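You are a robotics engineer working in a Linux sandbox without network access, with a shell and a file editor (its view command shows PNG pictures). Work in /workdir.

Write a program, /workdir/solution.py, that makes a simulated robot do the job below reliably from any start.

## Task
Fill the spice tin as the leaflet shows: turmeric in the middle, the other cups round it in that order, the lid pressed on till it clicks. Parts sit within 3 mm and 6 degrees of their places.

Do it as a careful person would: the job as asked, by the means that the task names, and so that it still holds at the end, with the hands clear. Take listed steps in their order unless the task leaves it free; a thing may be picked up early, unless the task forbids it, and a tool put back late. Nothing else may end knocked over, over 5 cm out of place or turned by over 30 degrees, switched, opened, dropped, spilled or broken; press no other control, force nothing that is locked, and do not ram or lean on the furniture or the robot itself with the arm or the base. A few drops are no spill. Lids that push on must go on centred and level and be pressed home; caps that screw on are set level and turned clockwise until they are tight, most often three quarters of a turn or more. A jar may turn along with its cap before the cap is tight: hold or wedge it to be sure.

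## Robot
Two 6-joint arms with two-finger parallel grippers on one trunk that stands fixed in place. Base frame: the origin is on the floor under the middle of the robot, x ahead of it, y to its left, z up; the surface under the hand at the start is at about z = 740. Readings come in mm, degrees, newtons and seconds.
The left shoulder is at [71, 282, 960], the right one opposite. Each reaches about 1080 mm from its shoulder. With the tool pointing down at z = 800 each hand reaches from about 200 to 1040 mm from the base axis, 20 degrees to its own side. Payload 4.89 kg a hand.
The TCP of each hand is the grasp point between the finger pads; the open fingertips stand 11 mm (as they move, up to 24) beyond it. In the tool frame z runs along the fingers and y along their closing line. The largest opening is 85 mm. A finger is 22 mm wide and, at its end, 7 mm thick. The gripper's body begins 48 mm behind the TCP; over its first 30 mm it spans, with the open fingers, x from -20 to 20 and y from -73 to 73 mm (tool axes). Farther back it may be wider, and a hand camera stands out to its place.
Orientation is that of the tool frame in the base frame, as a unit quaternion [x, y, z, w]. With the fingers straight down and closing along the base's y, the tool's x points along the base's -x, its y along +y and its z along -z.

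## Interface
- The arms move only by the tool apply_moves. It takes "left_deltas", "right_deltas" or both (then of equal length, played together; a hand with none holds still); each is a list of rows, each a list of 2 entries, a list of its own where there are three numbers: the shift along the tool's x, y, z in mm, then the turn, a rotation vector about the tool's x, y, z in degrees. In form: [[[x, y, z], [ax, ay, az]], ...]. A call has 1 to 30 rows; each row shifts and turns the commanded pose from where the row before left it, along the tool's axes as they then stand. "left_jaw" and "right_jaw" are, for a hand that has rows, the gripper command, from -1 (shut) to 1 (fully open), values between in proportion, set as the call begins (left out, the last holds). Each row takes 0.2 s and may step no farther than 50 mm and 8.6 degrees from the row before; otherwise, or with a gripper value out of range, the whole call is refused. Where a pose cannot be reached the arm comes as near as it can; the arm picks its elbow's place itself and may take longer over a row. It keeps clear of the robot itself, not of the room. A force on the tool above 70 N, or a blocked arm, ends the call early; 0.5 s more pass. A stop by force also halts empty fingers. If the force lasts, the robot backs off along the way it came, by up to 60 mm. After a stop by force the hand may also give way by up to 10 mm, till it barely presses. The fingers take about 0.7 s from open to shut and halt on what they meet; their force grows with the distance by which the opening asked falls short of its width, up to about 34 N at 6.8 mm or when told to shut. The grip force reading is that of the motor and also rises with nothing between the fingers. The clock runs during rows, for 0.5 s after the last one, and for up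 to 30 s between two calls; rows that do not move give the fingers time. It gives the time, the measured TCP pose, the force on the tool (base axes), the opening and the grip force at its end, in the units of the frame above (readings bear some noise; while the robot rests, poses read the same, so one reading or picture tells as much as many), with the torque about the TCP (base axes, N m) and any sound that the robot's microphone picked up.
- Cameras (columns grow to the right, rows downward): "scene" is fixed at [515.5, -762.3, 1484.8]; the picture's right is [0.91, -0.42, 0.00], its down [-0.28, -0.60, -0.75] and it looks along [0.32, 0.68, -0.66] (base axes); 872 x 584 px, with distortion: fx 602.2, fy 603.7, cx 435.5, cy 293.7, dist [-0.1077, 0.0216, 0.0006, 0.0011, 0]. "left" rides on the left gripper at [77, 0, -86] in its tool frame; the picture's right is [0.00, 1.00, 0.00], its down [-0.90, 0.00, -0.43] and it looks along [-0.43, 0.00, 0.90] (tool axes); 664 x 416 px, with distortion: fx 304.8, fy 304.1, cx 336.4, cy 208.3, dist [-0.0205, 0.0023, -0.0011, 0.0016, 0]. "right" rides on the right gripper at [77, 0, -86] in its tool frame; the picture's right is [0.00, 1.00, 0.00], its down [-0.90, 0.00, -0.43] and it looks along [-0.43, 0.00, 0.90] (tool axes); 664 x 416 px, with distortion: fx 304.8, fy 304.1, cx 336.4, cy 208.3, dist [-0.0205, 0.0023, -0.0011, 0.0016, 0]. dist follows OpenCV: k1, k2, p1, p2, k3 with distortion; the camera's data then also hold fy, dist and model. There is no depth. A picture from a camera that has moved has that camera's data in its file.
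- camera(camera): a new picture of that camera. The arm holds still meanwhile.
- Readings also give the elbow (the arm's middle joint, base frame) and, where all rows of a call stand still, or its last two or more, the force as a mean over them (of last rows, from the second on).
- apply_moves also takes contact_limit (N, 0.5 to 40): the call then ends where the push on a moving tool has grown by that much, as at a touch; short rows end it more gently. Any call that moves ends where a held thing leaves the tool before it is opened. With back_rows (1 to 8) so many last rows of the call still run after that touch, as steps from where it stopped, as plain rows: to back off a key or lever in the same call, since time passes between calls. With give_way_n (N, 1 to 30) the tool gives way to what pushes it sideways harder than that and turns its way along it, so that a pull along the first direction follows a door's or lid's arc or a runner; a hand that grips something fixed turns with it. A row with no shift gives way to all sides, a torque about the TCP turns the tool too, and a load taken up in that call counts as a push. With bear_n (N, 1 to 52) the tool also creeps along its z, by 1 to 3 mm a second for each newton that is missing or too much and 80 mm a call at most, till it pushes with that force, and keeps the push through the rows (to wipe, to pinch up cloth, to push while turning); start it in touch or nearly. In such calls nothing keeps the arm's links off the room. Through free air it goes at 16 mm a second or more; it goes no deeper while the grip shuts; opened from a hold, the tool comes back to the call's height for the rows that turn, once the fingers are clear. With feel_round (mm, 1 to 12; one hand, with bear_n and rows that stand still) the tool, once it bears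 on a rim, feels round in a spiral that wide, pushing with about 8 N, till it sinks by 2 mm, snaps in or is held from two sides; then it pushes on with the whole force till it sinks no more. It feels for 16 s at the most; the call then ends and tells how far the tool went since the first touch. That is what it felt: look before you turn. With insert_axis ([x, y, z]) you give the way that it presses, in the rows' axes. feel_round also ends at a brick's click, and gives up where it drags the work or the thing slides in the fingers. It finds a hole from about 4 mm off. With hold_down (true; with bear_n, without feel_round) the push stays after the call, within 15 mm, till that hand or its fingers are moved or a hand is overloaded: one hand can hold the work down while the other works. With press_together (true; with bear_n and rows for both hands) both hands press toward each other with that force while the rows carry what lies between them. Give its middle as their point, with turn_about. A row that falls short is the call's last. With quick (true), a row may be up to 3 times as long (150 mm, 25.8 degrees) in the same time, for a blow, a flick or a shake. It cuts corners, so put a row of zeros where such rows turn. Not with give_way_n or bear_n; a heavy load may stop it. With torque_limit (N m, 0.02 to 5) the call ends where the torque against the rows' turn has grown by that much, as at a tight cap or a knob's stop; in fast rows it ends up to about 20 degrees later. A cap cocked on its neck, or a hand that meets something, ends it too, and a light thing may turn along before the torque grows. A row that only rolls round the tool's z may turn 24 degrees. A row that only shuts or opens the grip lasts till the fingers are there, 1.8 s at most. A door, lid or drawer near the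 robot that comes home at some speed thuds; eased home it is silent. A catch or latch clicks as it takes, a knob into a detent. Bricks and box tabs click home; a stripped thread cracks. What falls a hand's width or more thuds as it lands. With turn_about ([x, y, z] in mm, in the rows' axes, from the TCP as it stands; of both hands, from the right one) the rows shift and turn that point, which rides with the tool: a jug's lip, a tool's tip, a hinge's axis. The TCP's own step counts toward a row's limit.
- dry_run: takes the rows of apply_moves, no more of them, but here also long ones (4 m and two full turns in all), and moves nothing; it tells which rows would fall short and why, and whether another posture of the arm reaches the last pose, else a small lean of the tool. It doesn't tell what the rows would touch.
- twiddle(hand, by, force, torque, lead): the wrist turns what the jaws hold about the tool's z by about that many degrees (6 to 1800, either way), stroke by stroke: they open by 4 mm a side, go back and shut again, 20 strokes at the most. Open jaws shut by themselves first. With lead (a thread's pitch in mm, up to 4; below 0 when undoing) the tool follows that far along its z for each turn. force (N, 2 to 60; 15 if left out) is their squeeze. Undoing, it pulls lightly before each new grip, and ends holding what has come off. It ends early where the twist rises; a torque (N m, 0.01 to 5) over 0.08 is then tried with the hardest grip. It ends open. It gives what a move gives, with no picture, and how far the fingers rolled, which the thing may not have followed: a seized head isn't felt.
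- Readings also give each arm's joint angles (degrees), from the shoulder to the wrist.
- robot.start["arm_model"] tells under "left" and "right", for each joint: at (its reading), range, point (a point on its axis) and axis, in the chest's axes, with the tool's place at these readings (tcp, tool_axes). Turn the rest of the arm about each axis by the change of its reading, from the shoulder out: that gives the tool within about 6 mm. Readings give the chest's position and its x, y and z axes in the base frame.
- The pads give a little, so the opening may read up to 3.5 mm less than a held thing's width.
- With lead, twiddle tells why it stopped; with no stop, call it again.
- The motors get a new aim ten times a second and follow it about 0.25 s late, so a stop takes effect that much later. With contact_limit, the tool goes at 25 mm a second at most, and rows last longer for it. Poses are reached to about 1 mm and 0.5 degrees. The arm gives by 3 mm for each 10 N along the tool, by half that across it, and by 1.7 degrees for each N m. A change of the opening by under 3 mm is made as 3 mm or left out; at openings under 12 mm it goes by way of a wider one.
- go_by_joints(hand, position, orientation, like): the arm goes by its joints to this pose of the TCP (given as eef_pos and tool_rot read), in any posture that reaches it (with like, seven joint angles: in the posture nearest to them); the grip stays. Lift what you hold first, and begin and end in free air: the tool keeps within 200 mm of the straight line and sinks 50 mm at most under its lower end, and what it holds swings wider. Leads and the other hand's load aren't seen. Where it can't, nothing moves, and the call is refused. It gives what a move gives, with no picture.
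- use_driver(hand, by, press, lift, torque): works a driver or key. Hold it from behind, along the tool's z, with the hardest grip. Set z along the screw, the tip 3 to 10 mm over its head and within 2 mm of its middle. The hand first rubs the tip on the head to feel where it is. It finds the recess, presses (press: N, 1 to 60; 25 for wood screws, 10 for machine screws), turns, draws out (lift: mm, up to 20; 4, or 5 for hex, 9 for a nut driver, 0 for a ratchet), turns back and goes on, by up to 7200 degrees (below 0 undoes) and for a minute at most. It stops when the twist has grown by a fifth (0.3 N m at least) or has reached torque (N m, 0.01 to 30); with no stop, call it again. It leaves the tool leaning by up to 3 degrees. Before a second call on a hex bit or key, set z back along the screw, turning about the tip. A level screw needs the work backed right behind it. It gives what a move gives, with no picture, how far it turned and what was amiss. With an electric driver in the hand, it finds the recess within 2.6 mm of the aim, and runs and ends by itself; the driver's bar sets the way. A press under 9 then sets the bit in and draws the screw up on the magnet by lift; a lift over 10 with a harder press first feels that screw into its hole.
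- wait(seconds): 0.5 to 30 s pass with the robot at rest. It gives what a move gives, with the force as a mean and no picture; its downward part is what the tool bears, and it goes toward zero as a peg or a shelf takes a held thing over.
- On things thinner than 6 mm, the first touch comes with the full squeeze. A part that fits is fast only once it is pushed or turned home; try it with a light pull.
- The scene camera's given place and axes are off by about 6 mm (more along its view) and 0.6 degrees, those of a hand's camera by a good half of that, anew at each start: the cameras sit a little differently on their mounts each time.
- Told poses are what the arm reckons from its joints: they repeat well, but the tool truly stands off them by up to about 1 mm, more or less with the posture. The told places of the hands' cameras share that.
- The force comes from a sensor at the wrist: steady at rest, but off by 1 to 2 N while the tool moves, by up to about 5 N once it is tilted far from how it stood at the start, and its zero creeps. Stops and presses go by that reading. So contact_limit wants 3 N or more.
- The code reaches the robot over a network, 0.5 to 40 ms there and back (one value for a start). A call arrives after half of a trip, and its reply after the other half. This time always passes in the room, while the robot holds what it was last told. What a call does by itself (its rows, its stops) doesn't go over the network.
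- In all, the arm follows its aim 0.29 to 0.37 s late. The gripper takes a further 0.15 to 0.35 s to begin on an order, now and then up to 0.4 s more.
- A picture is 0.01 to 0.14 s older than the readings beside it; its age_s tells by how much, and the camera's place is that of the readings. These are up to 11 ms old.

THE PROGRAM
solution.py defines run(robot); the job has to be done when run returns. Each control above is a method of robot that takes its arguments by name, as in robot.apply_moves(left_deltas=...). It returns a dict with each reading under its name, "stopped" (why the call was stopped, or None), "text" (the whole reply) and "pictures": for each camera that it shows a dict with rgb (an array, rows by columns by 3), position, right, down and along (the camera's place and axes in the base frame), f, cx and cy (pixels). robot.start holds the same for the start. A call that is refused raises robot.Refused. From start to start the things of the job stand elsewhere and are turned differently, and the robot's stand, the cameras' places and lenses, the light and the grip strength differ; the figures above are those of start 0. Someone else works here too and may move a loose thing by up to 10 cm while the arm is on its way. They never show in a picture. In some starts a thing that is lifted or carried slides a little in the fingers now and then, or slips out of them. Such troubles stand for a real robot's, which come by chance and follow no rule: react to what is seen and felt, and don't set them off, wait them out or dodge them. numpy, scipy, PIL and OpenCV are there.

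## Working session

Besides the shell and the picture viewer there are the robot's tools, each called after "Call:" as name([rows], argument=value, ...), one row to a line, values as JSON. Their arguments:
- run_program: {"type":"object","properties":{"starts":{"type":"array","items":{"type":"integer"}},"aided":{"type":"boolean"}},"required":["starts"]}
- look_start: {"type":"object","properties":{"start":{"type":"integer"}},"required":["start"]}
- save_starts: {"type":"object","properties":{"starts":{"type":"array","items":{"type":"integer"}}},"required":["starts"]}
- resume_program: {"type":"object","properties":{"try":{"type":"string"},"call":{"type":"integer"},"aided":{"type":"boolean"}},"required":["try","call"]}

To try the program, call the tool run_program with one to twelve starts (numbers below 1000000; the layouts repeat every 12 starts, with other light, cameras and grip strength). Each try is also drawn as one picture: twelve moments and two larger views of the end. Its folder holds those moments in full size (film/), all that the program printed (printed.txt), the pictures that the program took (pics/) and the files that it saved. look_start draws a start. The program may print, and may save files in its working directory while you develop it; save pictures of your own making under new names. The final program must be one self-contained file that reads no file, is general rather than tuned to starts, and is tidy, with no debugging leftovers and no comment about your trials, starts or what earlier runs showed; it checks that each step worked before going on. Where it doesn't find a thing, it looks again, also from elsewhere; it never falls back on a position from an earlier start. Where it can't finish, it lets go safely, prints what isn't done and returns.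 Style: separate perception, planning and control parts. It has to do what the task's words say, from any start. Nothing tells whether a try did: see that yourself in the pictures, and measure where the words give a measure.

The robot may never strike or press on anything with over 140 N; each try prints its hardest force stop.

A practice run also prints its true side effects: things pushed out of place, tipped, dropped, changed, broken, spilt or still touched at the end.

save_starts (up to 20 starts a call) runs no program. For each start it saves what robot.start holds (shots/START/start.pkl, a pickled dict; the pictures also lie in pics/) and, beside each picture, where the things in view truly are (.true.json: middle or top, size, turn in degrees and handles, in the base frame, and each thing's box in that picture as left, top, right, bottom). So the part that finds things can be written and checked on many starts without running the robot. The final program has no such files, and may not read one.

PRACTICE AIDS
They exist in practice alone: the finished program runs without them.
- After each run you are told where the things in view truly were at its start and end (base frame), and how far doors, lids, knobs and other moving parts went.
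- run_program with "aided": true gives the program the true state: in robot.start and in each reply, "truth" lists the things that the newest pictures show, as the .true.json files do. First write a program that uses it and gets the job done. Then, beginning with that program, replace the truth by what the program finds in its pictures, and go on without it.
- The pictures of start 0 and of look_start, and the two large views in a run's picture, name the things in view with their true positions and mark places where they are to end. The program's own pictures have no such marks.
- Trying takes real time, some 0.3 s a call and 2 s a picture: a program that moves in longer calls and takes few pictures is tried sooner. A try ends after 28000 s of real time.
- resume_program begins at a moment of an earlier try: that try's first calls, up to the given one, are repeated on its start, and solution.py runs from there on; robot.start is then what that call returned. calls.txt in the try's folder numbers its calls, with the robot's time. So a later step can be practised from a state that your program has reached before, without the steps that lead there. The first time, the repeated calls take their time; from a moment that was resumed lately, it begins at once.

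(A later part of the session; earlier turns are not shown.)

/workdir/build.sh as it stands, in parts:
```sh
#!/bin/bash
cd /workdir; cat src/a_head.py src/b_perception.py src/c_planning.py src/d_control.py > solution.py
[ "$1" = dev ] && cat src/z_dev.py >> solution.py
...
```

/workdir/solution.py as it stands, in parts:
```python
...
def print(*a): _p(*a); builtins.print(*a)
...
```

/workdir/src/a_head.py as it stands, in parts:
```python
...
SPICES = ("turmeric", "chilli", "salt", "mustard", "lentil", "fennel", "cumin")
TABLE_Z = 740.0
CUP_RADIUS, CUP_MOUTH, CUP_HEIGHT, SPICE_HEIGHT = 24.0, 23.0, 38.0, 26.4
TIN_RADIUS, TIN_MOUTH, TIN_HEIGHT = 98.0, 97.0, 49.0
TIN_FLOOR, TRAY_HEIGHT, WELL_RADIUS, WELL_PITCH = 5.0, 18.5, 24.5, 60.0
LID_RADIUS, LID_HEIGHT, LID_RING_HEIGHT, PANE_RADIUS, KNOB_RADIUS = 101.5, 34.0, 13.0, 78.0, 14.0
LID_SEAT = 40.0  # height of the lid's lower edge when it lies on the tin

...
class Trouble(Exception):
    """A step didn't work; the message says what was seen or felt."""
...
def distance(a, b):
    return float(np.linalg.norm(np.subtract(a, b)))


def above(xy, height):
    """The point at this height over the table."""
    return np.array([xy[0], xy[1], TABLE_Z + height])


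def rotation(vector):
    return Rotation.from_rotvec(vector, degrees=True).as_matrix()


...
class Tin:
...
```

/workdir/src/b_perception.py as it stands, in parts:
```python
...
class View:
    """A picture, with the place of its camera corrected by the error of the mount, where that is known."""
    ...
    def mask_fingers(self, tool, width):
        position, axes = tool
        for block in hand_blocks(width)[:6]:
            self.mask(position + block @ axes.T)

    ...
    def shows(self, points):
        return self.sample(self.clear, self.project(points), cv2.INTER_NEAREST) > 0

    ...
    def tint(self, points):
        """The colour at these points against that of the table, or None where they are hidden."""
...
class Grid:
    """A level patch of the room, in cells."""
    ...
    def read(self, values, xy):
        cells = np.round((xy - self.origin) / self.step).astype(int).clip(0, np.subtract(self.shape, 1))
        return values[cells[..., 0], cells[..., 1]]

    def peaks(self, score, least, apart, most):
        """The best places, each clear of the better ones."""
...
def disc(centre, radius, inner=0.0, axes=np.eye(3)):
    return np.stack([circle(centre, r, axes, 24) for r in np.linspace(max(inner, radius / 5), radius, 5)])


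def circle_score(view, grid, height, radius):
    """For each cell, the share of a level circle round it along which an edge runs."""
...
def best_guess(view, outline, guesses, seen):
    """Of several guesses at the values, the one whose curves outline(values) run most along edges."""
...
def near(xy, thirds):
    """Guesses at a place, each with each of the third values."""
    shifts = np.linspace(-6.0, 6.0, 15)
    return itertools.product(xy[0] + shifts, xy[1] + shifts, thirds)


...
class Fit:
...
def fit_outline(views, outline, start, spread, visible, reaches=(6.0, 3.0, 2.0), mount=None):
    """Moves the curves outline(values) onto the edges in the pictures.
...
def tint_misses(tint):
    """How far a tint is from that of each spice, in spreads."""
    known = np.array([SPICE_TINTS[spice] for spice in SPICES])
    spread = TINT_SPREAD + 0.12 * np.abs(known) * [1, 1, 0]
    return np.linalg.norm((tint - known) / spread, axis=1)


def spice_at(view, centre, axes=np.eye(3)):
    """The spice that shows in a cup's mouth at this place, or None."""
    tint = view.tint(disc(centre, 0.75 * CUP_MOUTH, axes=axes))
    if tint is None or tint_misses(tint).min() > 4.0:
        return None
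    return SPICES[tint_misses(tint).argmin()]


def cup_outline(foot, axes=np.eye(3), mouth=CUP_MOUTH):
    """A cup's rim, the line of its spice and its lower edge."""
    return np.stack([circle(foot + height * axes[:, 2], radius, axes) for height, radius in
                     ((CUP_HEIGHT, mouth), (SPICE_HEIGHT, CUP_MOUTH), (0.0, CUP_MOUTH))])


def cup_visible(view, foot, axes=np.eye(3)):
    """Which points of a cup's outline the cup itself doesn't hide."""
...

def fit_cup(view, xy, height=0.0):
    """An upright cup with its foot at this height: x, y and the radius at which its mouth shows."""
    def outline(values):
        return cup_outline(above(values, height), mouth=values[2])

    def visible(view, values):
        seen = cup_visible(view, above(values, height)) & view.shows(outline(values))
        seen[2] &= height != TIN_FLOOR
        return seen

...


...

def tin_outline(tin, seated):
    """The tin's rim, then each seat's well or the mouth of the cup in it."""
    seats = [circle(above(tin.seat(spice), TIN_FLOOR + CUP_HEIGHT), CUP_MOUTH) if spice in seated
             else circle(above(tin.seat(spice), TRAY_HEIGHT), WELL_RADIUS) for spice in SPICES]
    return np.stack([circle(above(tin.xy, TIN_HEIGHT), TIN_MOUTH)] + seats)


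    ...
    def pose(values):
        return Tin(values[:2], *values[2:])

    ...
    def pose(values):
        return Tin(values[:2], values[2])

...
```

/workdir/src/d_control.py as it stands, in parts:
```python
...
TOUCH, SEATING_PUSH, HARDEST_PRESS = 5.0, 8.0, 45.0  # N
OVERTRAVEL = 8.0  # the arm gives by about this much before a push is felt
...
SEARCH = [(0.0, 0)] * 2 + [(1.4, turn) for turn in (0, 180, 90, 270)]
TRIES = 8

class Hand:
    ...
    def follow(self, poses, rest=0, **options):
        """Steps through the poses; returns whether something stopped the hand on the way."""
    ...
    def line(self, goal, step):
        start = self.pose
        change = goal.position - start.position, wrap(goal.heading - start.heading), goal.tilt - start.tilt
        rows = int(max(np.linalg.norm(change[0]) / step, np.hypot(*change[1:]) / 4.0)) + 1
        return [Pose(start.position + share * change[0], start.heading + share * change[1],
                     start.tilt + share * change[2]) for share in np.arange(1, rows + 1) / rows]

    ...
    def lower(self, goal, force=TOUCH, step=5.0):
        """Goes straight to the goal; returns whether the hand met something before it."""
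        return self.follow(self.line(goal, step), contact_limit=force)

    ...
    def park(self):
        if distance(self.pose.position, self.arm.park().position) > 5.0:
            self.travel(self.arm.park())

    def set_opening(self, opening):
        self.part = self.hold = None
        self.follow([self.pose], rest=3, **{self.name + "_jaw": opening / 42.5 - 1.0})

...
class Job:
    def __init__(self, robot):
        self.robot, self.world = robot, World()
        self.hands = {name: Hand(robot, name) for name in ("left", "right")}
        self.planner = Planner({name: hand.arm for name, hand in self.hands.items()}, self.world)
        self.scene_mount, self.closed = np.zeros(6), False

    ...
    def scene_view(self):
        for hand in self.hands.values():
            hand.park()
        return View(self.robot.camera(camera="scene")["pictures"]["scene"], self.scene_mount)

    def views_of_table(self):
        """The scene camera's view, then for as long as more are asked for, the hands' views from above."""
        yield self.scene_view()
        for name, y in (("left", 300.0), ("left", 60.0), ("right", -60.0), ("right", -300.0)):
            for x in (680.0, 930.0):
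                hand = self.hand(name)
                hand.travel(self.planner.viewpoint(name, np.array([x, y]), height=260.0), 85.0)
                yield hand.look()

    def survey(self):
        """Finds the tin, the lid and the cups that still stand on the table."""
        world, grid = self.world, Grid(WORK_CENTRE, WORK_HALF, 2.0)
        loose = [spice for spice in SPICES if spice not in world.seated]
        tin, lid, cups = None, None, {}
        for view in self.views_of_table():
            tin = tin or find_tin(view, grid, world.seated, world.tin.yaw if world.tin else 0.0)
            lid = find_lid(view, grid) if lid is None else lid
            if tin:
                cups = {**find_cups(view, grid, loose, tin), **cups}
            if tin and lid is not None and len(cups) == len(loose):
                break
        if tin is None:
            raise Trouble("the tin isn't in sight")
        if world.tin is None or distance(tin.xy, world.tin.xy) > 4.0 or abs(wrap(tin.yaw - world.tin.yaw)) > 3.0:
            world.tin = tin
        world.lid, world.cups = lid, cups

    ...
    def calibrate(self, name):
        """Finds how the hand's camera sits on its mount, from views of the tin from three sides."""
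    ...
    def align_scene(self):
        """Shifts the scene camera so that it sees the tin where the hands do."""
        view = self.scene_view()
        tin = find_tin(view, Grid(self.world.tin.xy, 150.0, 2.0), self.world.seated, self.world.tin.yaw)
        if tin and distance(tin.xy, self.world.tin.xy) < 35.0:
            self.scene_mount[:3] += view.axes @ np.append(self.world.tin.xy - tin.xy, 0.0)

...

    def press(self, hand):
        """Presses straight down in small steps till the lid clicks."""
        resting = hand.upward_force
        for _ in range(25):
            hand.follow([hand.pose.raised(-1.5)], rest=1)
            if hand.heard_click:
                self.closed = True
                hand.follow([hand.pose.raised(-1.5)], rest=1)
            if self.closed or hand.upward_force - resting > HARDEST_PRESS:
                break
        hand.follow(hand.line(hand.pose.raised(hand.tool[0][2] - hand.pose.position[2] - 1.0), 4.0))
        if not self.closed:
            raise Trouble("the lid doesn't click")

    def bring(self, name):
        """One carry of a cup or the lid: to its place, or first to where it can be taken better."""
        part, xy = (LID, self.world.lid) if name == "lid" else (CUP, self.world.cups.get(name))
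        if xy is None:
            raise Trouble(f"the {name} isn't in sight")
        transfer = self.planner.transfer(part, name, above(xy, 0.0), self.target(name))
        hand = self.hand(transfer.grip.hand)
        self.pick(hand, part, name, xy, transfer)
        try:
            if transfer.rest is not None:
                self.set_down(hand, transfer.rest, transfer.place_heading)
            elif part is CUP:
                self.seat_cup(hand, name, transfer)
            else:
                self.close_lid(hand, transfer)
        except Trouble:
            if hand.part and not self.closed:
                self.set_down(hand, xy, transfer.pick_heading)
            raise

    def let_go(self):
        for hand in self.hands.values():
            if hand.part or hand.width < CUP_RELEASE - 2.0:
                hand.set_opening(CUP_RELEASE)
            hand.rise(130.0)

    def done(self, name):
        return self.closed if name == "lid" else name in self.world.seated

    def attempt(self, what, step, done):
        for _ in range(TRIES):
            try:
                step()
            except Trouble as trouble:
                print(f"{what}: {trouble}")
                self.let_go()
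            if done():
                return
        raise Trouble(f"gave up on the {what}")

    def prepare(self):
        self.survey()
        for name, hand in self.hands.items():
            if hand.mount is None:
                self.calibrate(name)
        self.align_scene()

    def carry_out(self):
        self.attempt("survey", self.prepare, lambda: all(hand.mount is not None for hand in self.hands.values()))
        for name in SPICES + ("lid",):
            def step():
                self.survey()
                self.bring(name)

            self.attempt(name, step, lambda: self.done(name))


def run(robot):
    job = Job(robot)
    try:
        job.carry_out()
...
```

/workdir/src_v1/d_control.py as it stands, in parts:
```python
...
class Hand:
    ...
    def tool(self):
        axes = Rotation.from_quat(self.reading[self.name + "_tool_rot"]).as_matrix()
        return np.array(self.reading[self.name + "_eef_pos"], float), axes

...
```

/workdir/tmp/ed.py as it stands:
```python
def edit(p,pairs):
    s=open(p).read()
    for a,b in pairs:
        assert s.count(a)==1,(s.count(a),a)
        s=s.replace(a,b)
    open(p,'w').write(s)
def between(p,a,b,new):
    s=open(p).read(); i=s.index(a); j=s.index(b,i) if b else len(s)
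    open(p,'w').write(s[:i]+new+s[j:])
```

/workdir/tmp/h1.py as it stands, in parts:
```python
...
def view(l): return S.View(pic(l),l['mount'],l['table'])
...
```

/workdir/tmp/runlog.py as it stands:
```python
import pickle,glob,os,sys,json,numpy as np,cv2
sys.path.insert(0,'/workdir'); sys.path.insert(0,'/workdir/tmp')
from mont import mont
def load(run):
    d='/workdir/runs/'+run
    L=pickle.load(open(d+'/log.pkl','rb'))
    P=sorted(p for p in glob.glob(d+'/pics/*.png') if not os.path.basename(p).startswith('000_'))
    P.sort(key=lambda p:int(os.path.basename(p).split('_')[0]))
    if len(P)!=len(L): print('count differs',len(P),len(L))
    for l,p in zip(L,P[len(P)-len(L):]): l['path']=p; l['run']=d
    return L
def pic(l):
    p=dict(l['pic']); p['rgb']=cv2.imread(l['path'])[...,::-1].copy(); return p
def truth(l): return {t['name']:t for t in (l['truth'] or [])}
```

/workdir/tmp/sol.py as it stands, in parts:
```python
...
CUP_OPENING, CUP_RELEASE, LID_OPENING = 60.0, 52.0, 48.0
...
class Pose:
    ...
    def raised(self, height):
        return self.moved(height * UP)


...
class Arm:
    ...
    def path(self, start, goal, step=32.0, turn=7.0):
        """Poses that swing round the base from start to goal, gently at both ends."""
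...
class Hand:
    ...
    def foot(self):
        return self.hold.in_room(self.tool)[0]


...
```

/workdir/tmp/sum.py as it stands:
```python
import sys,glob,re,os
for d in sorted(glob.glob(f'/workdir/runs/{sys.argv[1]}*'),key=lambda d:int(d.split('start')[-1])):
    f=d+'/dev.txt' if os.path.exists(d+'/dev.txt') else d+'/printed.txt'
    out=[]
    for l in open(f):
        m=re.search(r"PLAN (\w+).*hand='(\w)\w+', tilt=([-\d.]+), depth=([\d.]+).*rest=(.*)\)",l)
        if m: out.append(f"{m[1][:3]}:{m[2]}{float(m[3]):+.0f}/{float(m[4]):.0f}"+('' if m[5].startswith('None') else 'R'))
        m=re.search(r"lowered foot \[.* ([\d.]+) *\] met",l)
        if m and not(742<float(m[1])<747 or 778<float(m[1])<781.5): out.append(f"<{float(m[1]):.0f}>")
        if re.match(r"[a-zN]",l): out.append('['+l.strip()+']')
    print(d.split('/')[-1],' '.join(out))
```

```bash
cd /workdir && python3 - <<'EOF'
import sys; sys.path.insert(0,'tmp')
from ed import *
edit('src/a_head.py',[
("LID_SEAT = 40.0","PERCHES = (TIN_FLOOR, 20.0, TIN_FLOOR + CUP_HEIGHT)  # a cup stands in a well, on the tray or on others\nLID_SEAT = 40.0"),
('''def rotation(vector):''','''def height_of(point):
    return point[2] - TABLE_Z


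def rotation(vector):'''),
])
P='src/b_perception.py'
between(P,'def fit_cup(view','def tin_outline(','''def fit_cup(view, foot):
    """An upright cup near this place and at its height: x, y and the radius at which its mouth shows."""
    def outline(values):
        return cup_outline(above(values, height_of(foot)), mouth=values[2])

    def visible(view, values):
        seen = cup_visible(view, above(values, height_of(foot))) & view.shows(outline(values))
        seen[2] &= foot[2] == TABLE_Z
        return seen

    start = best_guess(view, outline, near(foot, [CUP_MOUTH + 0.2]), visible(view, [*foot[:2], CUP_MOUTH]))
    return fit_outline([view], outline, start, [4.0, 4.0, 0.3], visible, (3.0, 2.0, 2.0))


def cup_score(view, grid, height):
    return sum(weight * circle_score(view, grid, height + rise, CUP_MOUTH + 0.2)
               for rise, weight in ((CUP_HEIGHT, 1.0), (SPICE_HEIGHT, 0.6), (0.0, 0.6)))


def find_cups(view, grid, spices, tin):
    """The cups of these spices that stand on the table in view, as {spice: foot}."""
    score, places, costs = cup_score(view, grid, 0.0), [], []
    for xy in grid.peaks(score, 0.7, 30.0, 40):
        inside = view.tint(disc(above(xy, CUP_HEIGHT), 0.75 * CUP_MOUTH))
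        around = view.tint(disc(above(xy, CUP_HEIGHT), 42.0, 30.0))
        if inside is None or around is None or distance(xy, tin.xy) < TIN_RADIUS + 15.0:
            continue
        off_table = np.linalg.norm(around / [0.06, 0.06, 0.4])
        if off_table < 2.5 and np.linalg.norm((inside - around) / [0.06, 0.06, 0.4]) > 0.9:
            places.append(above(xy, 0.0))
            costs.append(tint_misses(inside) + 4.0 * (1.2 - grid.read(score, xy)) + off_table)
    if not places:
        return {}
    costs = np.minimum(costs, 3.5)
    found = {SPICES[j]: places[i] for i, j in zip(*linear_sum_assignment(costs)) if costs[i, j] < 3.5}
    return {spice: above(fit_cup(view, foot).values, 0.0) for spice, foot in found.items() if spice in spices}


def find_stray(view, spice, tin):
    """The foot of a cup that has fallen upright into the tin, or None."""
    grid, best, found = Grid(tin.xy, TIN_MOUTH - CUP_RADIUS, 1.5), 0.6, None
    padded = Grid(tin.xy, TIN_RADIUS + 10.0, 1.5)
    for height in PERCHES:
        for xy in padded.peaks(cup_score(view, padded, height), 0.6, 30.0, 10):
            if spice_at(view, above(xy, height + CUP_HEIGHT)) == spice:
                fit = fit_cup(view, above(xy, height))
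                if fit.support > best:
                    best, found = fit.support, above(fit.values, height)
    return found


''')
EOF
cat > tmp/s2.py <<'EOF'
import sys; sys.path.insert(0,'/workdir/tmp')
from runlog import *
import sol as S
np.set_printoptions(precision=2,suppress=True,linewidth=200)
def cands(v,tin,sp):
    g=S.Grid(tin.xy,108,1.5); out=[]
    for h in S.PERCHES:
        sc=S.cup_score(v,g,h)
        for xy in g.peaks(sc,.5,30,10):
            if S.spice_at(v,S.above(xy,h+38))==sp:
                f=S.fit_cup(v,S.above(xy,h)); out.append(f"h{h:.0f} {f.values} sc{g.read(sc,xy):.2f} sup{f.support:.2f}/{f.count}")
    return out
for run in sorted(os.path.basename(d) for d in glob.glob('/workdir/runs/011_*')):
    l=load(run)[-2]; w=l['world']; sp=S.SPICES[len(w['seated'])]; t=truth(l)[sp+' cup']
    v=S.View(pic(l),l['mount'],l['table']); v.mask_fingers(l['tool'],l['width']); tin=S.Tin(*w['tin'])
    print(run,sp,t['centre'],t['tilt'],*cands(v,tin,sp),sep=' | ')
    if len(w['seated'])<2: print('      salt?',*cands(v,tin,'salt'),sep=' | ')
EOF
./build.sh; cp solution.py tmp/sol.py; python3 tmp/s2.py
```

```text
011_start101 | salt | [803.0, 56.0, 774.0] | 76 | h5 [737.58  54.31  22.68] sc0.57 sup0.78/42 | h5 [738.92 -37.27  22.55] sc0.54 sup0.65/53 | h20 [737.14 -32.51  23.48] sc0.52 sup0.46/36 | h20 [793.48 -26.41  23.3 ] sc0.52 sup0.49/49 | h43 [739.37 -18.75  23.32] sc0.56 sup0.30/26
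011_start102 | fennel | [866.0, 53.0, 764.0] | 0 | h5 [866.29  52.13  22.85] sc0.94 sup0.88/87 | h20 [863.68  52.35  22.85] sc0.82 sup0.73/74 | h43 [853.58  47.25  23.42] sc0.64 sup0.54/55
011_start103 | turmeric | [874.0, 20.0, 774.0] | 60
      salt? | h5 [810.58  28.11  22.69] sc1.09 sup0.64/61 | h5 [839.31  73.49  22.91] sc1.03 sup0.59/58 | h5 [893.02  70.32  21.86] sc0.81 sup0.84/85 | h5 [837.09 -19.94  22.13] sc0.79 sup0.79/80 | h5 [895.39 -26.85  23.03] sc0.72 sup0.62/63 | h5 [918.3   23.16  22.19] sc0.70 sup0.67/67 | h5 [871.67  30.8   23.35] sc0.57 sup0.53/53 | h20 [818.97  32.24  23.13] sc0.95 sup0.45/44 | h20 [838.33  66.69  23.17] sc0.89 sup0.44/44 | h20 [834.14 -16.13  23.18] sc0.67 sup0.42/42 | h20 [888.27  69.87  23.23] sc0.66 sup0.51/52 | h20 [864.41  31.79  23.03] sc0.63 sup0.61/61 | h20 [885.44 -18.48  22.84] sc0.62 sup0.57/58 | h20 [912.3   25.17  23.11] sc0.61 sup0.59/59 | h43 [832.88  77.95  23.15] sc0.92 sup0.35/35 | h43 [816.45  33.97  23.25] sc0.87 sup0.39/39 | h43 [833.93  -7.79  23.26] sc0.71 sup0.40/41 | h43 [857.86  30.56  23.47] sc0.68 sup0.52/53 | h43 [878.96  64.29  23.08] sc0.67 sup0.48/49 | h43 [894.85  26.5   23.24] sc0.54 sup0.56/57
011_start104 | chilli | [855.0, 27.0, 779.0] | 0 | h5 [863.48  28.33  22.92] sc0.68 sup0.56/57 | h20 [854.75  27.41  22.83] sc0.84 sup0.78/80 | h43 [843.18  26.33  23.42] sc0.65 sup0.51/52
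      salt? | h5 [817.19   4.45  23.14] sc0.62 sup0.52/53 | h5 [846.16 -86.62  23.52] sc0.51 sup0.47/47 | h20 [811.77   9.5   23.46] sc0.53 sup0.52/53
011_start105 | fennel | [750.0, 73.0, 764.0] | 90
011_start106 | lentil | [867.0, 164.0, 774.0] | 90
011_start107 | turmeric | [777.0, 105.0, 764.0] | 90
      salt? | h5 [716.98   7.07  22.25] sc0.96 sup0.85/85 | h5 [692.12 -41.76  23.05] sc0.84 sup0.61/62 | h5 [770.3   10.86  22.33] sc0.81 sup0.82/82 | h5 [746.75 -37.73  22.45] sc0.63 sup0.72/73 | h5 [724.71 -93.68  23.47] sc0.55 sup0.53/53 | h5 [776.99 -81.29  22.46] sc0.55 sup0.68/68 | h20 [715.92  10.4   23.08] sc0.73 sup0.41/41 | h20 [692.52 -35.17  23.34] sc0.72 sup0.50/51 | h20 [765.53  13.74  23.29] sc0.60 sup0.47/47 | h43 [685.02 -17.99  23.09] sc0.63 sup0.44/44 | h43 [757.18  28.22  23.38] sc0.62 sup0.41/41 | h43 [715.69  19.7   23.07] sc0.58 sup0.33/33
011_start108 | turmeric | [840.0, -49.0, 779.0] | 0 | h5 [845.61 -45.02  24.29] sc0.95 sup0.77/77 | h20 [839.8  -48.46  23.31] sc1.02 sup0.75/76 | h43 [832.18 -54.91  22.99] sc0.79 sup0.70/71
      salt? | h5 [ 855.62 -128.7    22.43] sc0.77 sup0.73/73 | h5 [882.59 -82.43  22.49] sc0.68 sup0.75/75 | h5 [909.53 -36.19  22.72] sc0.59 sup0.68/68 | h5 [ 908.45 -128.89   22.04] sc0.59 sup0.75/75 | h5 [826.4  -82.09  22.99] sc0.56 sup0.59/58 | h20 [ 850.57 -127.34   23.13] sc0.60 sup0.43/43 | h20 [876.63 -83.    23.09] sc0.56 sup0.36/36 | h43 [ 835.85 -128.62   23.1 ] sc0.58 sup0.42/43
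011_start109 | fennel | [796.0, 55.0, 779.0] | 0 | h5 [803.37  54.2   23.26] sc0.80 sup0.66/66 | h20 [796.57  54.49  22.84] sc0.90 sup0.84/84 | h43 [790.42  51.98  23.18] sc0.87 sup0.71/72
011_start110 | lentil | [928.0, -73.0, 764.0] | 90
011_start111 | chilli | [1008.0, 142.0, 759.0] | 180
      salt? | h5 [877.11  -5.53  23.16] sc0.79 sup0.43/43 | h5 [907.29 -52.07  23.54] sc0.68 sup0.55/56 | h20 [870.82   3.81  23.23] sc0.69 sup0.46/47 | h20 [896.6  -42.99  23.39] sc0.58 sup0.55/56 | h43 [868.44   8.8   23.26] sc0.77 sup0.40/41 | h43 [860.73 -68.25  23.15] sc0.51 sup0.58/59
011_start112 | salt | [877.0, 145.0, 779.0] | 0 | h5 [816.84  48.01  22.55] sc0.75 sup0.60/60 | h5 [881.74 146.03  23.48] sc0.73 sup0.77/78 | h5 [830.07 140.29  22.55] sc0.72 sup0.73/71 | h5 [795.8   98.65  22.57] sc0.63 sup0.77/50 | h5 [874.16  35.69  23.43] sc0.57 sup0.57/57 | h20 [876.88 144.73  23.53] sc0.75 sup0.88/89 | h20 [830.67 134.22  23.27] sc0.73 sup0.44/43 | h20 [815.78  53.2   23.2 ] sc0.69 sup0.40/40 | h20 [792.7  101.48  22.91] sc0.53 sup0.49/30 | h20 [866.25  46.    23.14] sc0.50 sup0.52/53 | h43 [825.42 148.8   23.01] sc0.77 sup0.45/45 | h43 [816.58  65.72  23.34] sc0.76 sup0.36/36 | h43 [869.34 145.13  23.42] sc0.75 sup0.68/69
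```

```bash
cd /workdir && python3 - <<'EOF'
import sys; sys.path.insert(0,'tmp')
from ed import *
edit('src/a_head.py',[
("PERCHES = (TIN_FLOOR, 20.0, TIN_FLOOR + CUP_HEIGHT)  # a cup stands in a well, on the tray or on others\n",""),
('''def height_of(point):
    return point[2] - TABLE_Z


''',''),
])
P='src/b_perception.py'
between(P,'def fit_cup(view','def tin_outline(','''def fit_cup(view, xy):
    """A cup that stands on the table near this place: x, y and the radius at which its mouth shows."""
    def outline(values):
        return cup_outline(above(values, 0.0), mouth=values[2])

    def visible(view, values):
        return cup_visible(view, above(values, 0.0)) & view.shows(outline(values))

    start = best_guess(view, outline, near(xy, [CUP_MOUTH + 0.2]), visible(view, [*xy, CUP_MOUTH]))
    return fit_outline([view], outline, start, [4.0, 4.0, 0.3], visible, (3.0, 2.0, 2.0))


def find_cups(view, grid, spices, tin):
    """The cups of these spices that stand on the table in view, as {spice: xy}."""
    score = sum(weight * circle_score(view, grid, height, CUP_MOUTH + 0.2)
                for height, weight in ((CUP_HEIGHT, 1.0), (SPICE_HEIGHT, 0.6), (0.0, 0.6)))
    places, costs = [], []
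    for xy in grid.peaks(score, 0.7, 30.0, 40):
        inside = view.tint(disc(above(xy, CUP_HEIGHT), 0.75 * CUP_MOUTH))
        around = view.tint(disc(above(xy, CUP_HEIGHT), 42.0, 30.0))
        if inside is None or around is None or distance(xy, tin.xy) < TIN_RADIUS + 15.0:
            continue
        off_table = np.linalg.norm(around / [0.06, 0.06, 0.4])
        if off_table < 2.5 and np.linalg.norm((inside - around) / [0.06, 0.06, 0.4]) > 0.9:
            places.append(xy)
            costs.append(tint_misses(inside) + 4.0 * (1.2 - grid.read(score, xy)) + off_table)
    if not places:
        return {}
    costs = np.minimum(costs, 3.5)
    found = {SPICES[j]: places[i] for i, j in zip(*linear_sum_assignment(costs)) if costs[i, j] < 3.5}
    return {spice: fit_cup(view, xy).values[:2] for spice, xy in found.items() if spice in spices}


''')
C='src/d_control.py'
between(C,'    def views_of_table(self','        for name, y in','''    def views_of_table(self, closely):
        """The scene camera's view, then for as long as more are asked for, the hands' views from above."""
        if not closely:
            yield self.scene_view()
''')
edit(C,[("def survey(self):","def survey(self, closely=False):"),("self.views_of_table():","self.views_of_table(closely):"),("TRIES = 8","TRIES = 10")])
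between(C,'    def press(self','    def bring(','''    def press(self, hand):
        """Presses straight down in small steps till the lid clicks, and one step more."""
        resting = hand.upward_force
        for _ in range(25):
            self.closed = hand.heard_click
            hand.follow([hand.pose.raised(-1.5)], rest=1)
            if self.closed or hand.upward_force - resting > HARDEST_PRESS:
                break
        self.closed = hand.heard_click
        hand.follow(hand.line(hand.pose.raised(hand.tool[0][2] - hand.pose.position[2] - 1.0), 4.0))
        if not self.closed:
            raise Trouble("the lid doesn't click")

''')
between(C,'    def let_go(self',None,'''    def let_go(self):
        """Stands what a hand still holds on what is under it, and takes the hands clear."""
        for hand in self.hands.values():
            if hand.part and not self.closed:
                hand.lower(hand.pose.raised(TABLE_Z - OVERTRAVEL - hand.foot[2]))
            if hand.part or hand.width < CUP_RELEASE - 2.0:
                hand.set_opening(CUP_RELEASE)
            hand.rise(130.0)

    # ---- the job -----------------------------------------------------------------------

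    def prepare(self):
        for name, hand in self.hands.items():
            if hand.mount is None:
                self.calibrate(name)
        self.align_scene()
        self.prepared = True

    def done(self, name):
        return self.closed if name == "lid" else name in self.world.seated

    def attempt(self, name):
        """Brings one part to its place; after each trouble it looks afresh, now and then from close by."""
        for tries in range(TRIES):
            try:
                self.let_go()
                self.survey(closely=self.prepared and tries % 4 == 3)
                if self.prepared:
                    self.bring(name)
                else:
                    self.prepare()
            except Trouble as trouble:
                print(f"{name}: {trouble}")
            if self.done(name):
                return
        raise Trouble(f"gave up on the {name}")

    def finish(self):
        self.let_go()
        for hand in self.hands.values():
            hand.park()


def run(robot):
    job = Job(robot)
    for steps in (lambda: [job.attempt(name) for name in SPICES + ("lid",)], job.finish):
        try:
            steps()
        except (Trouble, robot.Refused) as trouble:
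            print(trouble)
    missing = [name for name in SPICES + ("lid",) if not job.done(name)]
    print("Not done: " + ", ".join(missing) if missing else "The tin is filled and its lid has clicked.")
''')
edit(C,[("self.scene_mount, self.closed = np.zeros(6), False","self.scene_mount, self.prepared, self.closed = np.zeros(6), False, False")])
EOF
./build.sh; cp solution.py tmp/sol.py; ./build.sh dev
```

```text
(no output)
```

Call:
run_program(starts=[120,122,123,125,126,127,128,129,131,132,134,135], aided=true)

```text
start 120: the program ran to its end; ended at 408 s after 213 calls; force stops 0; side effects: none; picture: runs/012_start120/film.png
truly, at the start (base frame, mm): spice tin middle [898.0, -80.0, 764.0], turned -90.0 degrees; turmeric cup middle [613.0, 19.0, 759.0], turned 104.0 degrees; chilli cup middle [1081.0, 190.0, 759.0], turned 128.0 degrees; salt cup middle [822.0, 225.0, 759.0], turned -125.0 degrees; mustard cup middle [757.0, 300.0, 759.0], turned 177.0 degrees; lentil cup middle [742.0, -92.0, 759.0], turned 175.0 degrees; fennel cup middle [905.0, 185.0, 759.0], turned -44.0 degrees; cumin cup middle [728.0, 231.0, 759.0], turned 5.0 degrees; spice tin lid middle [726.0, -352.0, 757.0], turned 107.0 degrees
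truly, at the end (base frame, mm): spice tin middle [898.0, -80.0, 764.0], turned -90.0 degrees; turmeric cup middle [897.0, -80.0, 764.0], turned 88.0 degrees; chilli cup middle [957.0, -80.0, 764.0], turned 153.0 degrees; salt cup middle [927.0, -132.0, 764.0], turned -95.0 degrees; mustard cup middle [868.0, -131.0, 764.0], turned 172.0 degrees; lentil cup middle [838.0, -79.0, 764.0], turned -32.0 degrees; fennel cup middle [868.0, -27.0, 764.0], turned -104.0 degrees; cumin cup middle [928.0, -28.0, 764.0], turned 29.0 degrees; spice tin lid middle [898.0, -80.0, 796.0], turned 124.0 degrees
chilli: the cup has left the fingers
The tin is filled and its lid has clicked.

start 122: the program ran to its end; ended at 401 s after 216 calls; force stops 0; side effects: none; picture: runs/012_start122/film.png
truly, at the start (base frame, mm): spice tin middle [790.0, -45.0, 764.0], turned 178.0 degrees; turmeric cup middle [723.0, 122.0, 759.0], turned 168.0 degrees; chilli cup middle [850.0, 406.0, 759.0], turned 151.0 degrees; salt cup middle [924.0, 293.0, 759.0], turned -58.0 degrees; mustard cup middle [878.0, 174.0, 759.0], turned -28.0 degrees; lentil cup middle [1017.0, -18.0, 759.0], turned -173.0 degrees; fennel cup middle [1050.0, 94.0, 759.0], turned -62.0 degrees; cumin cup middle [770.0, 250.0, 759.0], turned -116.0 degrees; spice tin lid middle [761.0, -315.0, 757.0], turned 46.0 degrees
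truly, at the end (base frame, mm): spice tin middle [790.0, -45.0, 764.0], turned 178.0 degrees; turmeric cup middle [791.0, -46.0, 764.0], turned 156.0 degrees; chilli cup middle [843.0, -17.0, 764.0], turned 154.0 degrees; salt cup middle [840.0, -77.0, 764.0], turned -102.0 degrees; mustard cup middle [788.0, -106.0, 764.0], turned -120.0 degrees; lentil cup middle [738.0, -73.0, 764.0], turned -174.0 degrees; fennel cup middle [739.0, -14.0, 764.0], turned -23.0 degrees; cumin cup middle [793.0, 15.0, 764.0], turned -121.0 degrees; spice tin lid middle [790.0, -45.0, 796.0], turned 66.0 degrees
The tin is filled and its lid has clicked.

start 123: the program ran to its end; ended at 404 s after 217 calls; force stops 0; side effects: none; picture: runs/012_start123/film.png
truly, at the start (base frame, mm): spice tin middle [855.0, -62.0, 764.0], turned -88.0 degrees; turmeric cup middle [708.0, 219.0, 759.0], turned 180.0 degrees; chilli cup middle [997.0, 83.0, 759.0], turned -4.0 degrees; salt cup middle [807.0, 375.0, 759.0], turned -40.0 degrees; mustard cup middle [950.0, 316.0, 759.0], turned 54.0 degrees; lentil cup middle [803.0, 85.0, 759.0], turned 71.0 degrees; fennel cup middle [807.0, 172.0, 759.0], turned -62.0 degrees; cumin cup middle [888.0, 123.0, 759.0], turned -120.0 degrees; spice tin lid middle [794.0, -371.0, 757.0], turned -30.0 degrees
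truly, at the end (base frame, mm): spice tin middle [856.0, -62.0, 764.0], turned -88.0 degrees; turmeric cup middle [855.0, -62.0, 764.0], turned 160.0 degrees; chilli cup middle [915.0, -60.0, 764.0], turned -8.0 degrees; salt cup middle [888.0, -113.0, 764.0], turned -32.0 degrees; mustard cup middle [827.0, -115.0, 764.0], turned -90.0 degrees; lentil cup middle [795.0, -65.0, 764.0], turned -92.0 degrees; fennel cup middle [824.0, -11.0, 764.0], turned 50.0 degrees; cumin cup middle [884.0, -9.0, 764.0], turned -128.0 degrees; spice tin lid middle [856.0, -62.0, 796.0], turned -6.0 degrees
The tin is filled and its lid has clicked.

start 125: the program ran to its end; ended at 393 s after 216 calls; force stops 0; side effects: none; picture: runs/012_start125/film.png
truly, at the start (base frame, mm): spice tin middle [774.0, 4.0, 764.0], turned -89.0 degrees; turmeric cup middle [661.0, 231.0, 759.0], turned 142.0 degrees; chilli cup middle [925.0, -88.0, 759.0], turned -101.0 degrees; salt cup middle [965.0, 149.0, 759.0], turned 55.0 degrees; mustard cup middle [771.0, 166.0, 759.0], turned -109.0 degrees; lentil cup middle [644.0, 341.0, 759.0], turned 76.0 degrees; fennel cup middle [863.0, 264.0, 759.0], turned -59.0 degrees; cumin cup middle [873.0, 449.0, 759.0], turned -167.0 degrees; spice tin lid middle [710.0, -308.0, 757.0], turned 178.0 degrees
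truly, at the end (base frame, mm): spice tin middle [774.0, 4.0, 764.0], turned -89.0 degrees; turmeric cup middle [774.0, 3.0, 764.0], turned 130.0 degrees; chilli cup middle [833.0, 4.0, 764.0], turned -93.0 degrees; salt cup middle [804.0, -48.0, 764.0], turned -9.0 degrees; mustard cup middle [745.0, -49.0, 764.0], turned 154.0 degrees; lentil cup middle [714.0, 3.0, 764.0], turned -116.0 degrees; fennel cup middle [743.0, 55.0, 764.0], turned 45.0 degrees; cumin cup middle [804.0, 56.0, 764.0], turned -112.0 degrees; spice tin lid middle [774.0, 4.0, 796.0], turned -163.0 degrees
turmeric: the cup has left the fingers
cumin: the fingers didn't close on the cumin
The tin is filled and its lid has clicked.

start 126: the program ran to its end; ended at 379 s after 205 calls; force stops 0; side effects: none; picture: runs/012_start126/film.png
truly, at the start (base frame, mm): spice tin middle [835.0, 0.0, 764.0], turned -90.0 degrees; turmeric cup middle [812.0, 220.0, 759.0], turned -53.0 degrees; chilli cup middle [982.0, 23.0, 759.0], turned -14.0 degrees; salt cup middle [980.0, 187.0, 759.0], turned 53.0 degrees; mustard cup middle [673.0, -25.0, 759.0], turned 121.0 degrees; lentil cup middle [655.0, 79.0, 759.0], turned -128.0 degrees; fennel cup middle [927.0, 339.0, 759.0], turned -67.0 degrees; cumin cup middle [686.0, 225.0, 759.0], turned -85.0 degrees; spice tin lid middle [754.0, -251.0, 757.0], turned 11.0 degrees
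truly, at the end (base frame, mm): spice tin middle [835.0, 0.0, 764.0], turned -90.0 degrees; turmeric cup middle [836.0, 0.0, 764.0], turned -69.0 degrees; chilli cup middle [896.0, 1.0, 764.0], turned -5.0 degrees; salt cup middle [866.0, -51.0, 764.0], turned -12.0 degrees; mustard cup middle [806.0, -52.0, 764.0], turned 17.0 degrees; lentil cup middle [775.0, 0.0, 764.0], turned 9.0 degrees; fennel cup middle [805.0, 52.0, 764.0], turned 33.0 degrees; cumin cup middle [865.0, 53.0, 764.0], turned -21.0 degrees; spice tin lid middle [835.0, 0.0, 796.0], turned 27.0 degrees
mustard: the fingers met something over the mustard
The tin is filled and its lid has clicked.

start 127: the program ran to its end; ended at 364 s after 199 calls; force stops 0; side effects: none; picture: runs/012_start127/film.png
truly, at the start (base frame, mm): spice tin middle [874.0, 20.0, 764.0], turned -92.0 degrees; turmeric cup middle [929.0, 198.0, 759.0], turned -135.0 degrees; chilli cup middle [715.0, 372.0, 759.0], turned -172.0 degrees; salt cup middle [1004.0, 356.0, 759.0], turned 42.0 degrees; mustard cup middle [768.0, 274.0, 759.0], turned -14.0 degrees; lentil cup middle [922.0, 298.0, 759.0], turned 154.0 degrees; fennel cup middle [844.0, 295.0, 759.0], turned 112.0 degrees; cumin cup middle [1022.0, -43.0, 759.0], turned -69.0 degrees; spice tin lid middle [904.0, -273.0, 757.0], turned -120.0 degrees
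truly, at the end (base frame, mm): spice tin middle [874.0, 20.0, 764.0], turned -92.0 degrees; turmeric cup middle [873.0, 21.0, 764.0], turned -147.0 degrees; chilli cup middle [933.0, 17.0, 764.0], turned 164.0 degrees; salt cup middle [901.0, -32.0, 764.0], turned -39.0 degrees; mustard cup middle [841.0, -30.0, 764.0], turned -145.0 degrees; lentil cup middle [814.0, 23.0, 764.0], turned 134.0 degrees; fennel cup middle [846.0, 74.0, 764.0], turned -148.0 degrees; cumin cup middle [905.0, 71.0, 764.0], turned -58.0 degrees; spice tin lid middle [874.0, 20.0, 796.0], turned -101.0 degrees
The tin is filled and its lid has clicked.

start 128: the program ran to its end; ended at 381 s after 203 calls; force stops 0; side effects: none; picture: runs/012_start128/film.png
truly, at the start (base frame, mm): spice tin middle [868.0, -38.0, 764.0], turned -72.0 degrees; turmeric cup middle [648.0, 181.0, 759.0], turned 140.0 degrees; chilli cup middle [699.0, 367.0, 759.0], turned 3.0 degrees; salt cup middle [938.0, 290.0, 759.0], turned -25.0 degrees; mustard cup middle [694.0, 55.0, 759.0], turned 45.0 degrees; lentil cup middle [753.0, 254.0, 759.0], turned -5.0 degrees; fennel cup middle [966.0, 396.0, 759.0], turned 2.0 degrees; cumin cup middle [738.0, 179.0, 759.0], turned 23.0 degrees; spice tin lid middle [773.0, -356.0, 757.0], turned 140.0 degrees
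truly, at the end (base frame, mm): spice tin middle [868.0, -38.0, 764.0], turned -72.0 degrees; turmeric cup middle [868.0, -37.0, 764.0], turned 120.0 degrees; chilli cup middle [925.0, -19.0, 764.0], turned -5.0 degrees; salt cup middle [912.0, -77.0, 764.0], turned -81.0 degrees; mustard cup middle [856.0, -96.0, 764.0], turned -102.0 degrees; lentil cup middle [811.0, -56.0, 764.0], turned 158.0 degrees; fennel cup middle [824.0, 3.0, 764.0], turned -54.0 degrees; cumin cup middle [881.0, 22.0, 764.0], turned 15.0 degrees; spice tin lid middle [868.0, -38.0, 796.0], turned 151.0 degrees
mustard: the mustard isn't where it was
The tin is filled and its lid has clicked.

start 129: the program ran to its end; ended at 355 s after 198 calls; force stops 0; side effects: none; picture: runs/012_start129/film.png
truly, at the start (base frame, mm): spice tin middle [661.0, 106.0, 764.0], turned -161.0 degrees; turmeric cup middle [884.0, 322.0, 759.0], turned -120.0 degrees; chilli cup middle [977.0, 385.0, 759.0], turned 158.0 degrees; salt cup middle [780.0, 364.0, 759.0], turned -29.0 degrees; mustard cup middle [848.0, 181.0, 759.0], turned 12.0 degrees; lentil cup middle [619.0, 276.0, 759.0], turned 75.0 degrees; fennel cup middle [1010.0, 113.0, 759.0], turned 8.0 degrees; cumin cup middle [951.0, 197.0, 759.0], turned 13.0 degrees; spice tin lid middle [802.0, -265.0, 757.0], turned 158.0 degrees
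truly, at the end (base frame, mm): spice tin middle [661.0, 107.0, 764.0], turned -161.0 degrees; turmeric cup middle [660.0, 107.0, 764.0], turned -142.0 degrees; chilli cup middle [719.0, 95.0, 764.0], turned 133.0 degrees; salt cup middle [680.0, 50.0, 764.0], turned -116.0 degrees; mustard cup middle [621.0, 62.0, 764.0], turned -124.0 degrees; lentil cup middle [602.0, 119.0, 764.0], turned -177.0 degrees; fennel cup middle [642.0, 164.0, 764.0], turned -33.0 degrees; cumin cup middle [700.0, 151.0, 764.0], turned 63.0 degrees; spice tin lid middle [661.0, 107.0, 796.0], turned -170.0 degrees
The tin is filled and its lid has clicked.

start 131: the program ran to its end; ended at 682 s after 333 calls; force stops 0; side effects: none; picture: runs/012_start131/film.png
truly, at the start (base frame, mm): spice tin middle [754.0, -51.0, 764.0], turned -86.0 degrees; turmeric cup middle [807.0, 188.0, 759.0], turned -89.0 degrees; chilli cup middle [629.0, 264.0, 759.0], turned -45.0 degrees; salt cup middle [953.0, 330.0, 759.0], turned 150.0 degrees; mustard cup middle [738.0, 293.0, 759.0], turned -113.0 degrees; lentil cup middle [980.0, 221.0, 759.0], turned -13.0 degrees; fennel cup middle [695.0, 151.0, 759.0], turned 125.0 degrees; cumin cup middle [944.0, 59.0, 759.0], turned 111.0 degrees; spice tin lid middle [851.0, -307.0, 757.0], turned 69.0 degrees
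truly, at the end (base frame, mm): spice tin middle [754.0, -51.0, 764.0], turned -86.0 degrees; turmeric cup middle [754.0, -51.0, 764.0], turned -105.0 degrees; chilli cup middle [814.0, -48.0, 764.0], turned -69.0 degrees; salt cup middle [787.0, -102.0, 764.0], turned 81.0 degrees; mustard cup middle [728.0, -105.0, 764.0], turned 133.0 degrees; lentil cup middle [694.0, -56.0, 764.0], turned 46.0 degrees; fennel cup middle [720.0, -1.0, 764.0], turned -154.0 degrees; cumin cup middle [780.0, 2.0, 773.0], turned 104.0 degrees; spice tin lid middle [851.0, -307.0, 757.0], turned 69.0 degrees
cumin: the cup has left the fingers
cumin: the cumin isn't in sight
cumin: the cumin isn't in sight
cumin: the cumin isn't in sight
cumin: the cumin isn't in sight
cumin: the cumin isn't in sight
cumin: the cumin isn't in sight
cumin: the cumin isn't in sight
cumin: the cumin isn't in sight
cumin: the cumin isn't in sight
gave up on the cumin
Not done: cumin, lid

start 132: the program ran to its end; ended at 379 s after 202 calls; force stops 0; side effects: none; picture: runs/012_start132/film.png
truly, at the start (base frame, mm): spice tin middle [898.0, -80.0, 764.0], turned -90.0 degrees; turmeric cup middle [613.0, 19.0, 759.0], turned 104.0 degrees; chilli cup middle [1081.0, 190.0, 759.0], turned 128.0 degrees; salt cup middle [822.0, 225.0, 759.0], turned -125.0 degrees; mustard cup middle [757.0, 300.0, 759.0], turned 177.0 degrees; lentil cup middle [742.0, -92.0, 759.0], turned 175.0 degrees; fennel cup middle [905.0, 185.0, 759.0], turned -44.0 degrees; cumin cup middle [728.0, 231.0, 759.0], turned 5.0 degrees; spice tin lid middle [726.0, -352.0, 757.0], turned 107.0 degrees
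truly, at the end (base frame, mm): spice tin middle [898.0, -80.0, 764.0], turned -90.0 degrees; turmeric cup middle [898.0, -80.0, 764.0], turned 88.0 degrees; chilli cup middle [958.0, -80.0, 764.0], turned 152.0 degrees; salt cup middle [929.0, -133.0, 764.0], turned -94.0 degrees; mustard cup middle [869.0, -132.0, 764.0], turned 173.0 degrees; lentil cup middle [838.0, -80.0, 764.0], turned -37.0 degrees; fennel cup middle [868.0, -28.0, 764.0], turned -105.0 degrees; cumin cup middle [928.0, -29.0, 764.0], turned 30.0 degrees; spice tin lid middle [898.0, -80.0, 796.0], turned 123.0 degrees
The tin is filled and its lid has clicked.

start 134: the program ran to its end; ended at 388 s after 213 calls; force stops 0; side effects: none; picture: runs/012_start134/film.png
truly, at the start (base frame, mm): spice tin middle [790.0, -45.0, 764.0], turned 178.0 degrees; turmeric cup middle [723.0, 122.0, 759.0], turned 168.0 degrees; chilli cup middle [850.0, 406.0, 759.0], turned 151.0 degrees; salt cup middle [924.0, 293.0, 759.0], turned -58.0 degrees; mustard cup middle [878.0, 174.0, 759.0], turned -28.0 degrees; lentil cup middle [1017.0, -18.0, 759.0], turned -173.0 degrees; fennel cup middle [1050.0, 94.0, 759.0], turned -62.0 degrees; cumin cup middle [770.0, 250.0, 759.0], turned -116.0 degrees; spice tin lid middle [761.0, -315.0, 757.0], turned 46.0 degrees
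truly, at the end (base frame, mm): spice tin middle [835.0, -115.0, 764.0], turned 178.0 degrees; turmeric cup middle [836.0, -115.0, 764.0], turned 148.0 degrees; chilli cup middle [888.0, -87.0, 764.0], turned 151.0 degrees; salt cup middle [886.0, -147.0, 764.0], turned -102.0 degrees; mustard cup middle [833.0, -175.0, 764.0], turned 15.0 degrees; lentil cup middle [782.0, -142.0, 764.0], turned -174.0 degrees; fennel cup middle [785.0, -83.0, 764.0], turned -82.0 degrees; cumin cup middle [838.0, -55.0, 764.0], turned -116.0 degrees; spice tin lid middle [835.0, -115.0, 796.0], turned 62.0 degrees
turmeric: the left camera's views of the tin don't agree
The tin is filled and its lid has clicked.

start 135: the program ran to its end; ended at 410 s after 217 calls; force stops 0; side effects: none; picture: runs/012_start135/film.png
truly, at the start (base frame, mm): spice tin middle [855.0, -62.0, 764.0], turned -88.0 degrees; turmeric cup middle [708.0, 219.0, 759.0], turned 180.0 degrees; chilli cup middle [997.0, 83.0, 759.0], turned -4.0 degrees; salt cup middle [807.0, 375.0, 759.0], turned -40.0 degrees; mustard cup middle [950.0, 316.0, 759.0], turned 54.0 degrees; lentil cup middle [803.0, 85.0, 759.0], turned 71.0 degrees; fennel cup middle [807.0, 172.0, 759.0], turned -62.0 degrees; cumin cup middle [888.0, 123.0, 759.0], turned -120.0 degrees; spice tin lid middle [794.0, -371.0, 757.0], turned -30.0 degrees
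truly, at the end (base frame, mm): spice tin middle [856.0, -62.0, 764.0], turned -88.0 degrees; turmeric cup middle [857.0, -62.0, 764.0], turned 160.0 degrees; chilli cup middle [916.0, -60.0, 764.0], turned -8.0 degrees; salt cup middle [888.0, -114.0, 764.0], turned -33.0 degrees; mustard cup middle [828.0, -115.0, 764.0], turned -86.0 degrees; lentil cup middle [796.0, -65.0, 764.0], turned -89.0 degrees; fennel cup middle [824.0, -11.0, 764.0], turned 50.0 degrees; cumin cup middle [884.0, -9.0, 764.0], turned -129.0 degrees; spice tin lid middle [856.0, -62.0, 796.0], turned -6.0 degrees
The tin is filled and its lid has clicked.
```

```bash
cd /workdir && python3 tmp/sum.py 012 | cut -c1-200; python3 tmp/slips2.py 012; sed -n '/PLAN cumin/,/left the fingers/p' runs/012_start131/dev.txt | cut -c1-220 | head -30; sed -n '/PLAN mustard/,/met something/p' runs/012_start126/dev.txt | cut -c1-220 | head; grep "PLAN mustard" runs/012_start126/dev.txt | cut -c1-60
```

```text
012_start120 tur:r+8/15 chi:l-40/15 [chilli: the cup has left the fingers] chi:l-40/15 sal:r-25/12 mus:r-25/12 len:r+0/15 fen:l+8/15 cum:r+15/9 lid:r+8/15
012_start122 tur:l+0/15 chi:l+0/15 sal:l+8/15 mus:l+0/15 len:r-33/15 fen:l-40/15R fen:r+0/15 cum:l-15/15 lid:r+0/15
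012_start123 tur:r+8/15 chi:l+22/15 sal:l-25/15 mus:l+0/15R mus:r+0/15 len:l+0/15 fen:l+0/15 cum:l-33/9 lid:r+0/15
012_start125 tur:l+0/15 [turmeric: the cup has left the fingers] tur:l+0/15 chi:r+8/15 sal:l+15/15 mus:l+0/15 len:l+0/15 fen:l+0/15 cum:l+0/9 [cumin: the fingers didn't close on the cumin] cum:l+0/9 l
012_start126 tur:l+0/15 chi:l+22/15 sal:l+15/15 mus:l+0/15 [mustard: the fingers met something over the mustard] mus:l+0/15 len:r+0/15 fen:l+0/15 cum:l+0/9 lid:r+0/15
012_start127 tur:l+8/15 chi:l+15/15 sal:l+22/15 mus:l+0/15 len:l+0/15 fen:l+0/15 cum:r-40/9 lid:r+8/15
012_start128 tur:r+0/15 chi:l+22/15 sal:l+22/15 mus:r+0/15 [mustard: the mustard isn't where it was] mus:r+0/15 len:l+0/15 fen:l+8/15 cum:l-15/9 lid:r+0/15 <782>
012_start129 tur:l+0/15 chi:l+8/15 sal:l+0/15 mus:l+0/15 len:r+0/15 fen:l-25/12 cum:l+8/9 lid:r+0/15
012_start131 tur:l+0/15 chi:r+0/15 sal:l+0/15 mus:l+0/15 len:l-15/15 fen:r+0/15 cum:l-33/9 [cumin: the cup has left the fingers] [cumin: the cumin isn't in sight] [cumin: the cumin isn't in sight] [cu
012_start132 tur:r+8/15 chi:l-40/15 sal:r-25/12 mus:r-25/12 len:r+0/15 fen:l+8/15 cum:r+15/9 lid:r+8/15
012_start134 [turmeric: the left camera's views of the tin don't agree] tur:r+0/15 chi:l+22/15 sal:l+22/15 mus:r-25/12 len:r-33/15 fen:l-33/15 cum:l-15/12 lid:r+0/15
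012_start135 tur:r+8/15 chi:l+22/15 sal:l-25/15 mus:l+0/15R mus:r+0/15 len:l+0/15 fen:l+0/15 cum:l-33/9 lid:r+0/15
012_start120 chil call+ 1 row 6 hand moved [-0.  0. 65.] cup moved 13 of 324 to tin 336 to cup 180 tilt 0
012_start125 turm call+ 1 row 6 hand moved [-1. -0. 63.] cup moved 12 of 252 to tin 243 to cup 123 tilt 0
012_start131 cumi call+ 2 row 9 hand moved [-159.  -57.   64.] cup moved 173 of 218 to tin 60 to cup 59 tilt 54
#153 PLAN cumin [944.03  56.06] Transfer(grip=Grip(hand='left', tilt=-33.0, depth=9.0), pick_heading=np.float64(96.0), place_heading=np.float64(72.0), rest=None)
   #159 fit_cup [943.89  57.94  23.02] d[ 0.35 -0.33 -0.18] sup 0.86/85 
   #161 left [783.6, 10.6, 851.8] F[0.9, 1.6, -0.7] w35.6 ['stopped in row 9 (left hand): the held thing left the tool; the commanded pose is now the measured one']
cumin: the cup has left the fingers
#86 PLAN mustard [673.42 -26.28] Transfer(grip=Grip(hand='left', tilt=0.0, depth=15.0), pick_heading=np.float64(-24.0), place_heading=np.float64(-128.0), rest=None)
   #90 left [671.3, -24.4, 796.7] F[0.1, 0.1, 1.8] w60.0 ['stopped in row 8 (left the force on the tool changed by as much as w']
mustard: the fingers met something over the mustard
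#93 PLAN mustard [652.66 -74.81] Transfer(grip=Grip(hand='left', tilt=0.0, depth=15.0), pick_heading=np.float64(-28.0), place_heading=np.float64(-128.0), rest=None)
   #99 fit_cup [650.31 -72.71  22.98] d[-0.41  0.21 -0.22] sup 0.68/86 
   #102 <genexpr> [-0.12  0.01  0.18 -0.49 -0.08] d[-0.12  0.01  0.18] sup 0.79/100 
   #102 <genexpr> [-0.1   0.02  0.17 -0.59 -0.09] d[-0.1   0.02  0.17] sup 0.77/97 
   #102 fit_tin [834.69   0.97   0.46   0.  ] d[0.2  0.05 0.2 ] sup 0.86/351 ([835.0, 0.0, 764.0], 0, -90.0)
   #105 fit_tin [834.84   1.41   0.52   0.  ] d[ 0.15 -0.41  0.06] sup 0.77/262 ([835.0, 0.0, 764.0], 0, -90.0)
   #107 left [805.7, -51.0, 789.1] F[0.5, 0.1, 1.2] w47.6 ['stopped in row 13 (lef: the force on the tool changed by as much as ']
#86 PLAN mustard [673.42 -26.28] Transfer(grip=Grip(hand='le
#93 PLAN mustard [652.66 -74.81] Transfer(grip=Grip(hand='le
```

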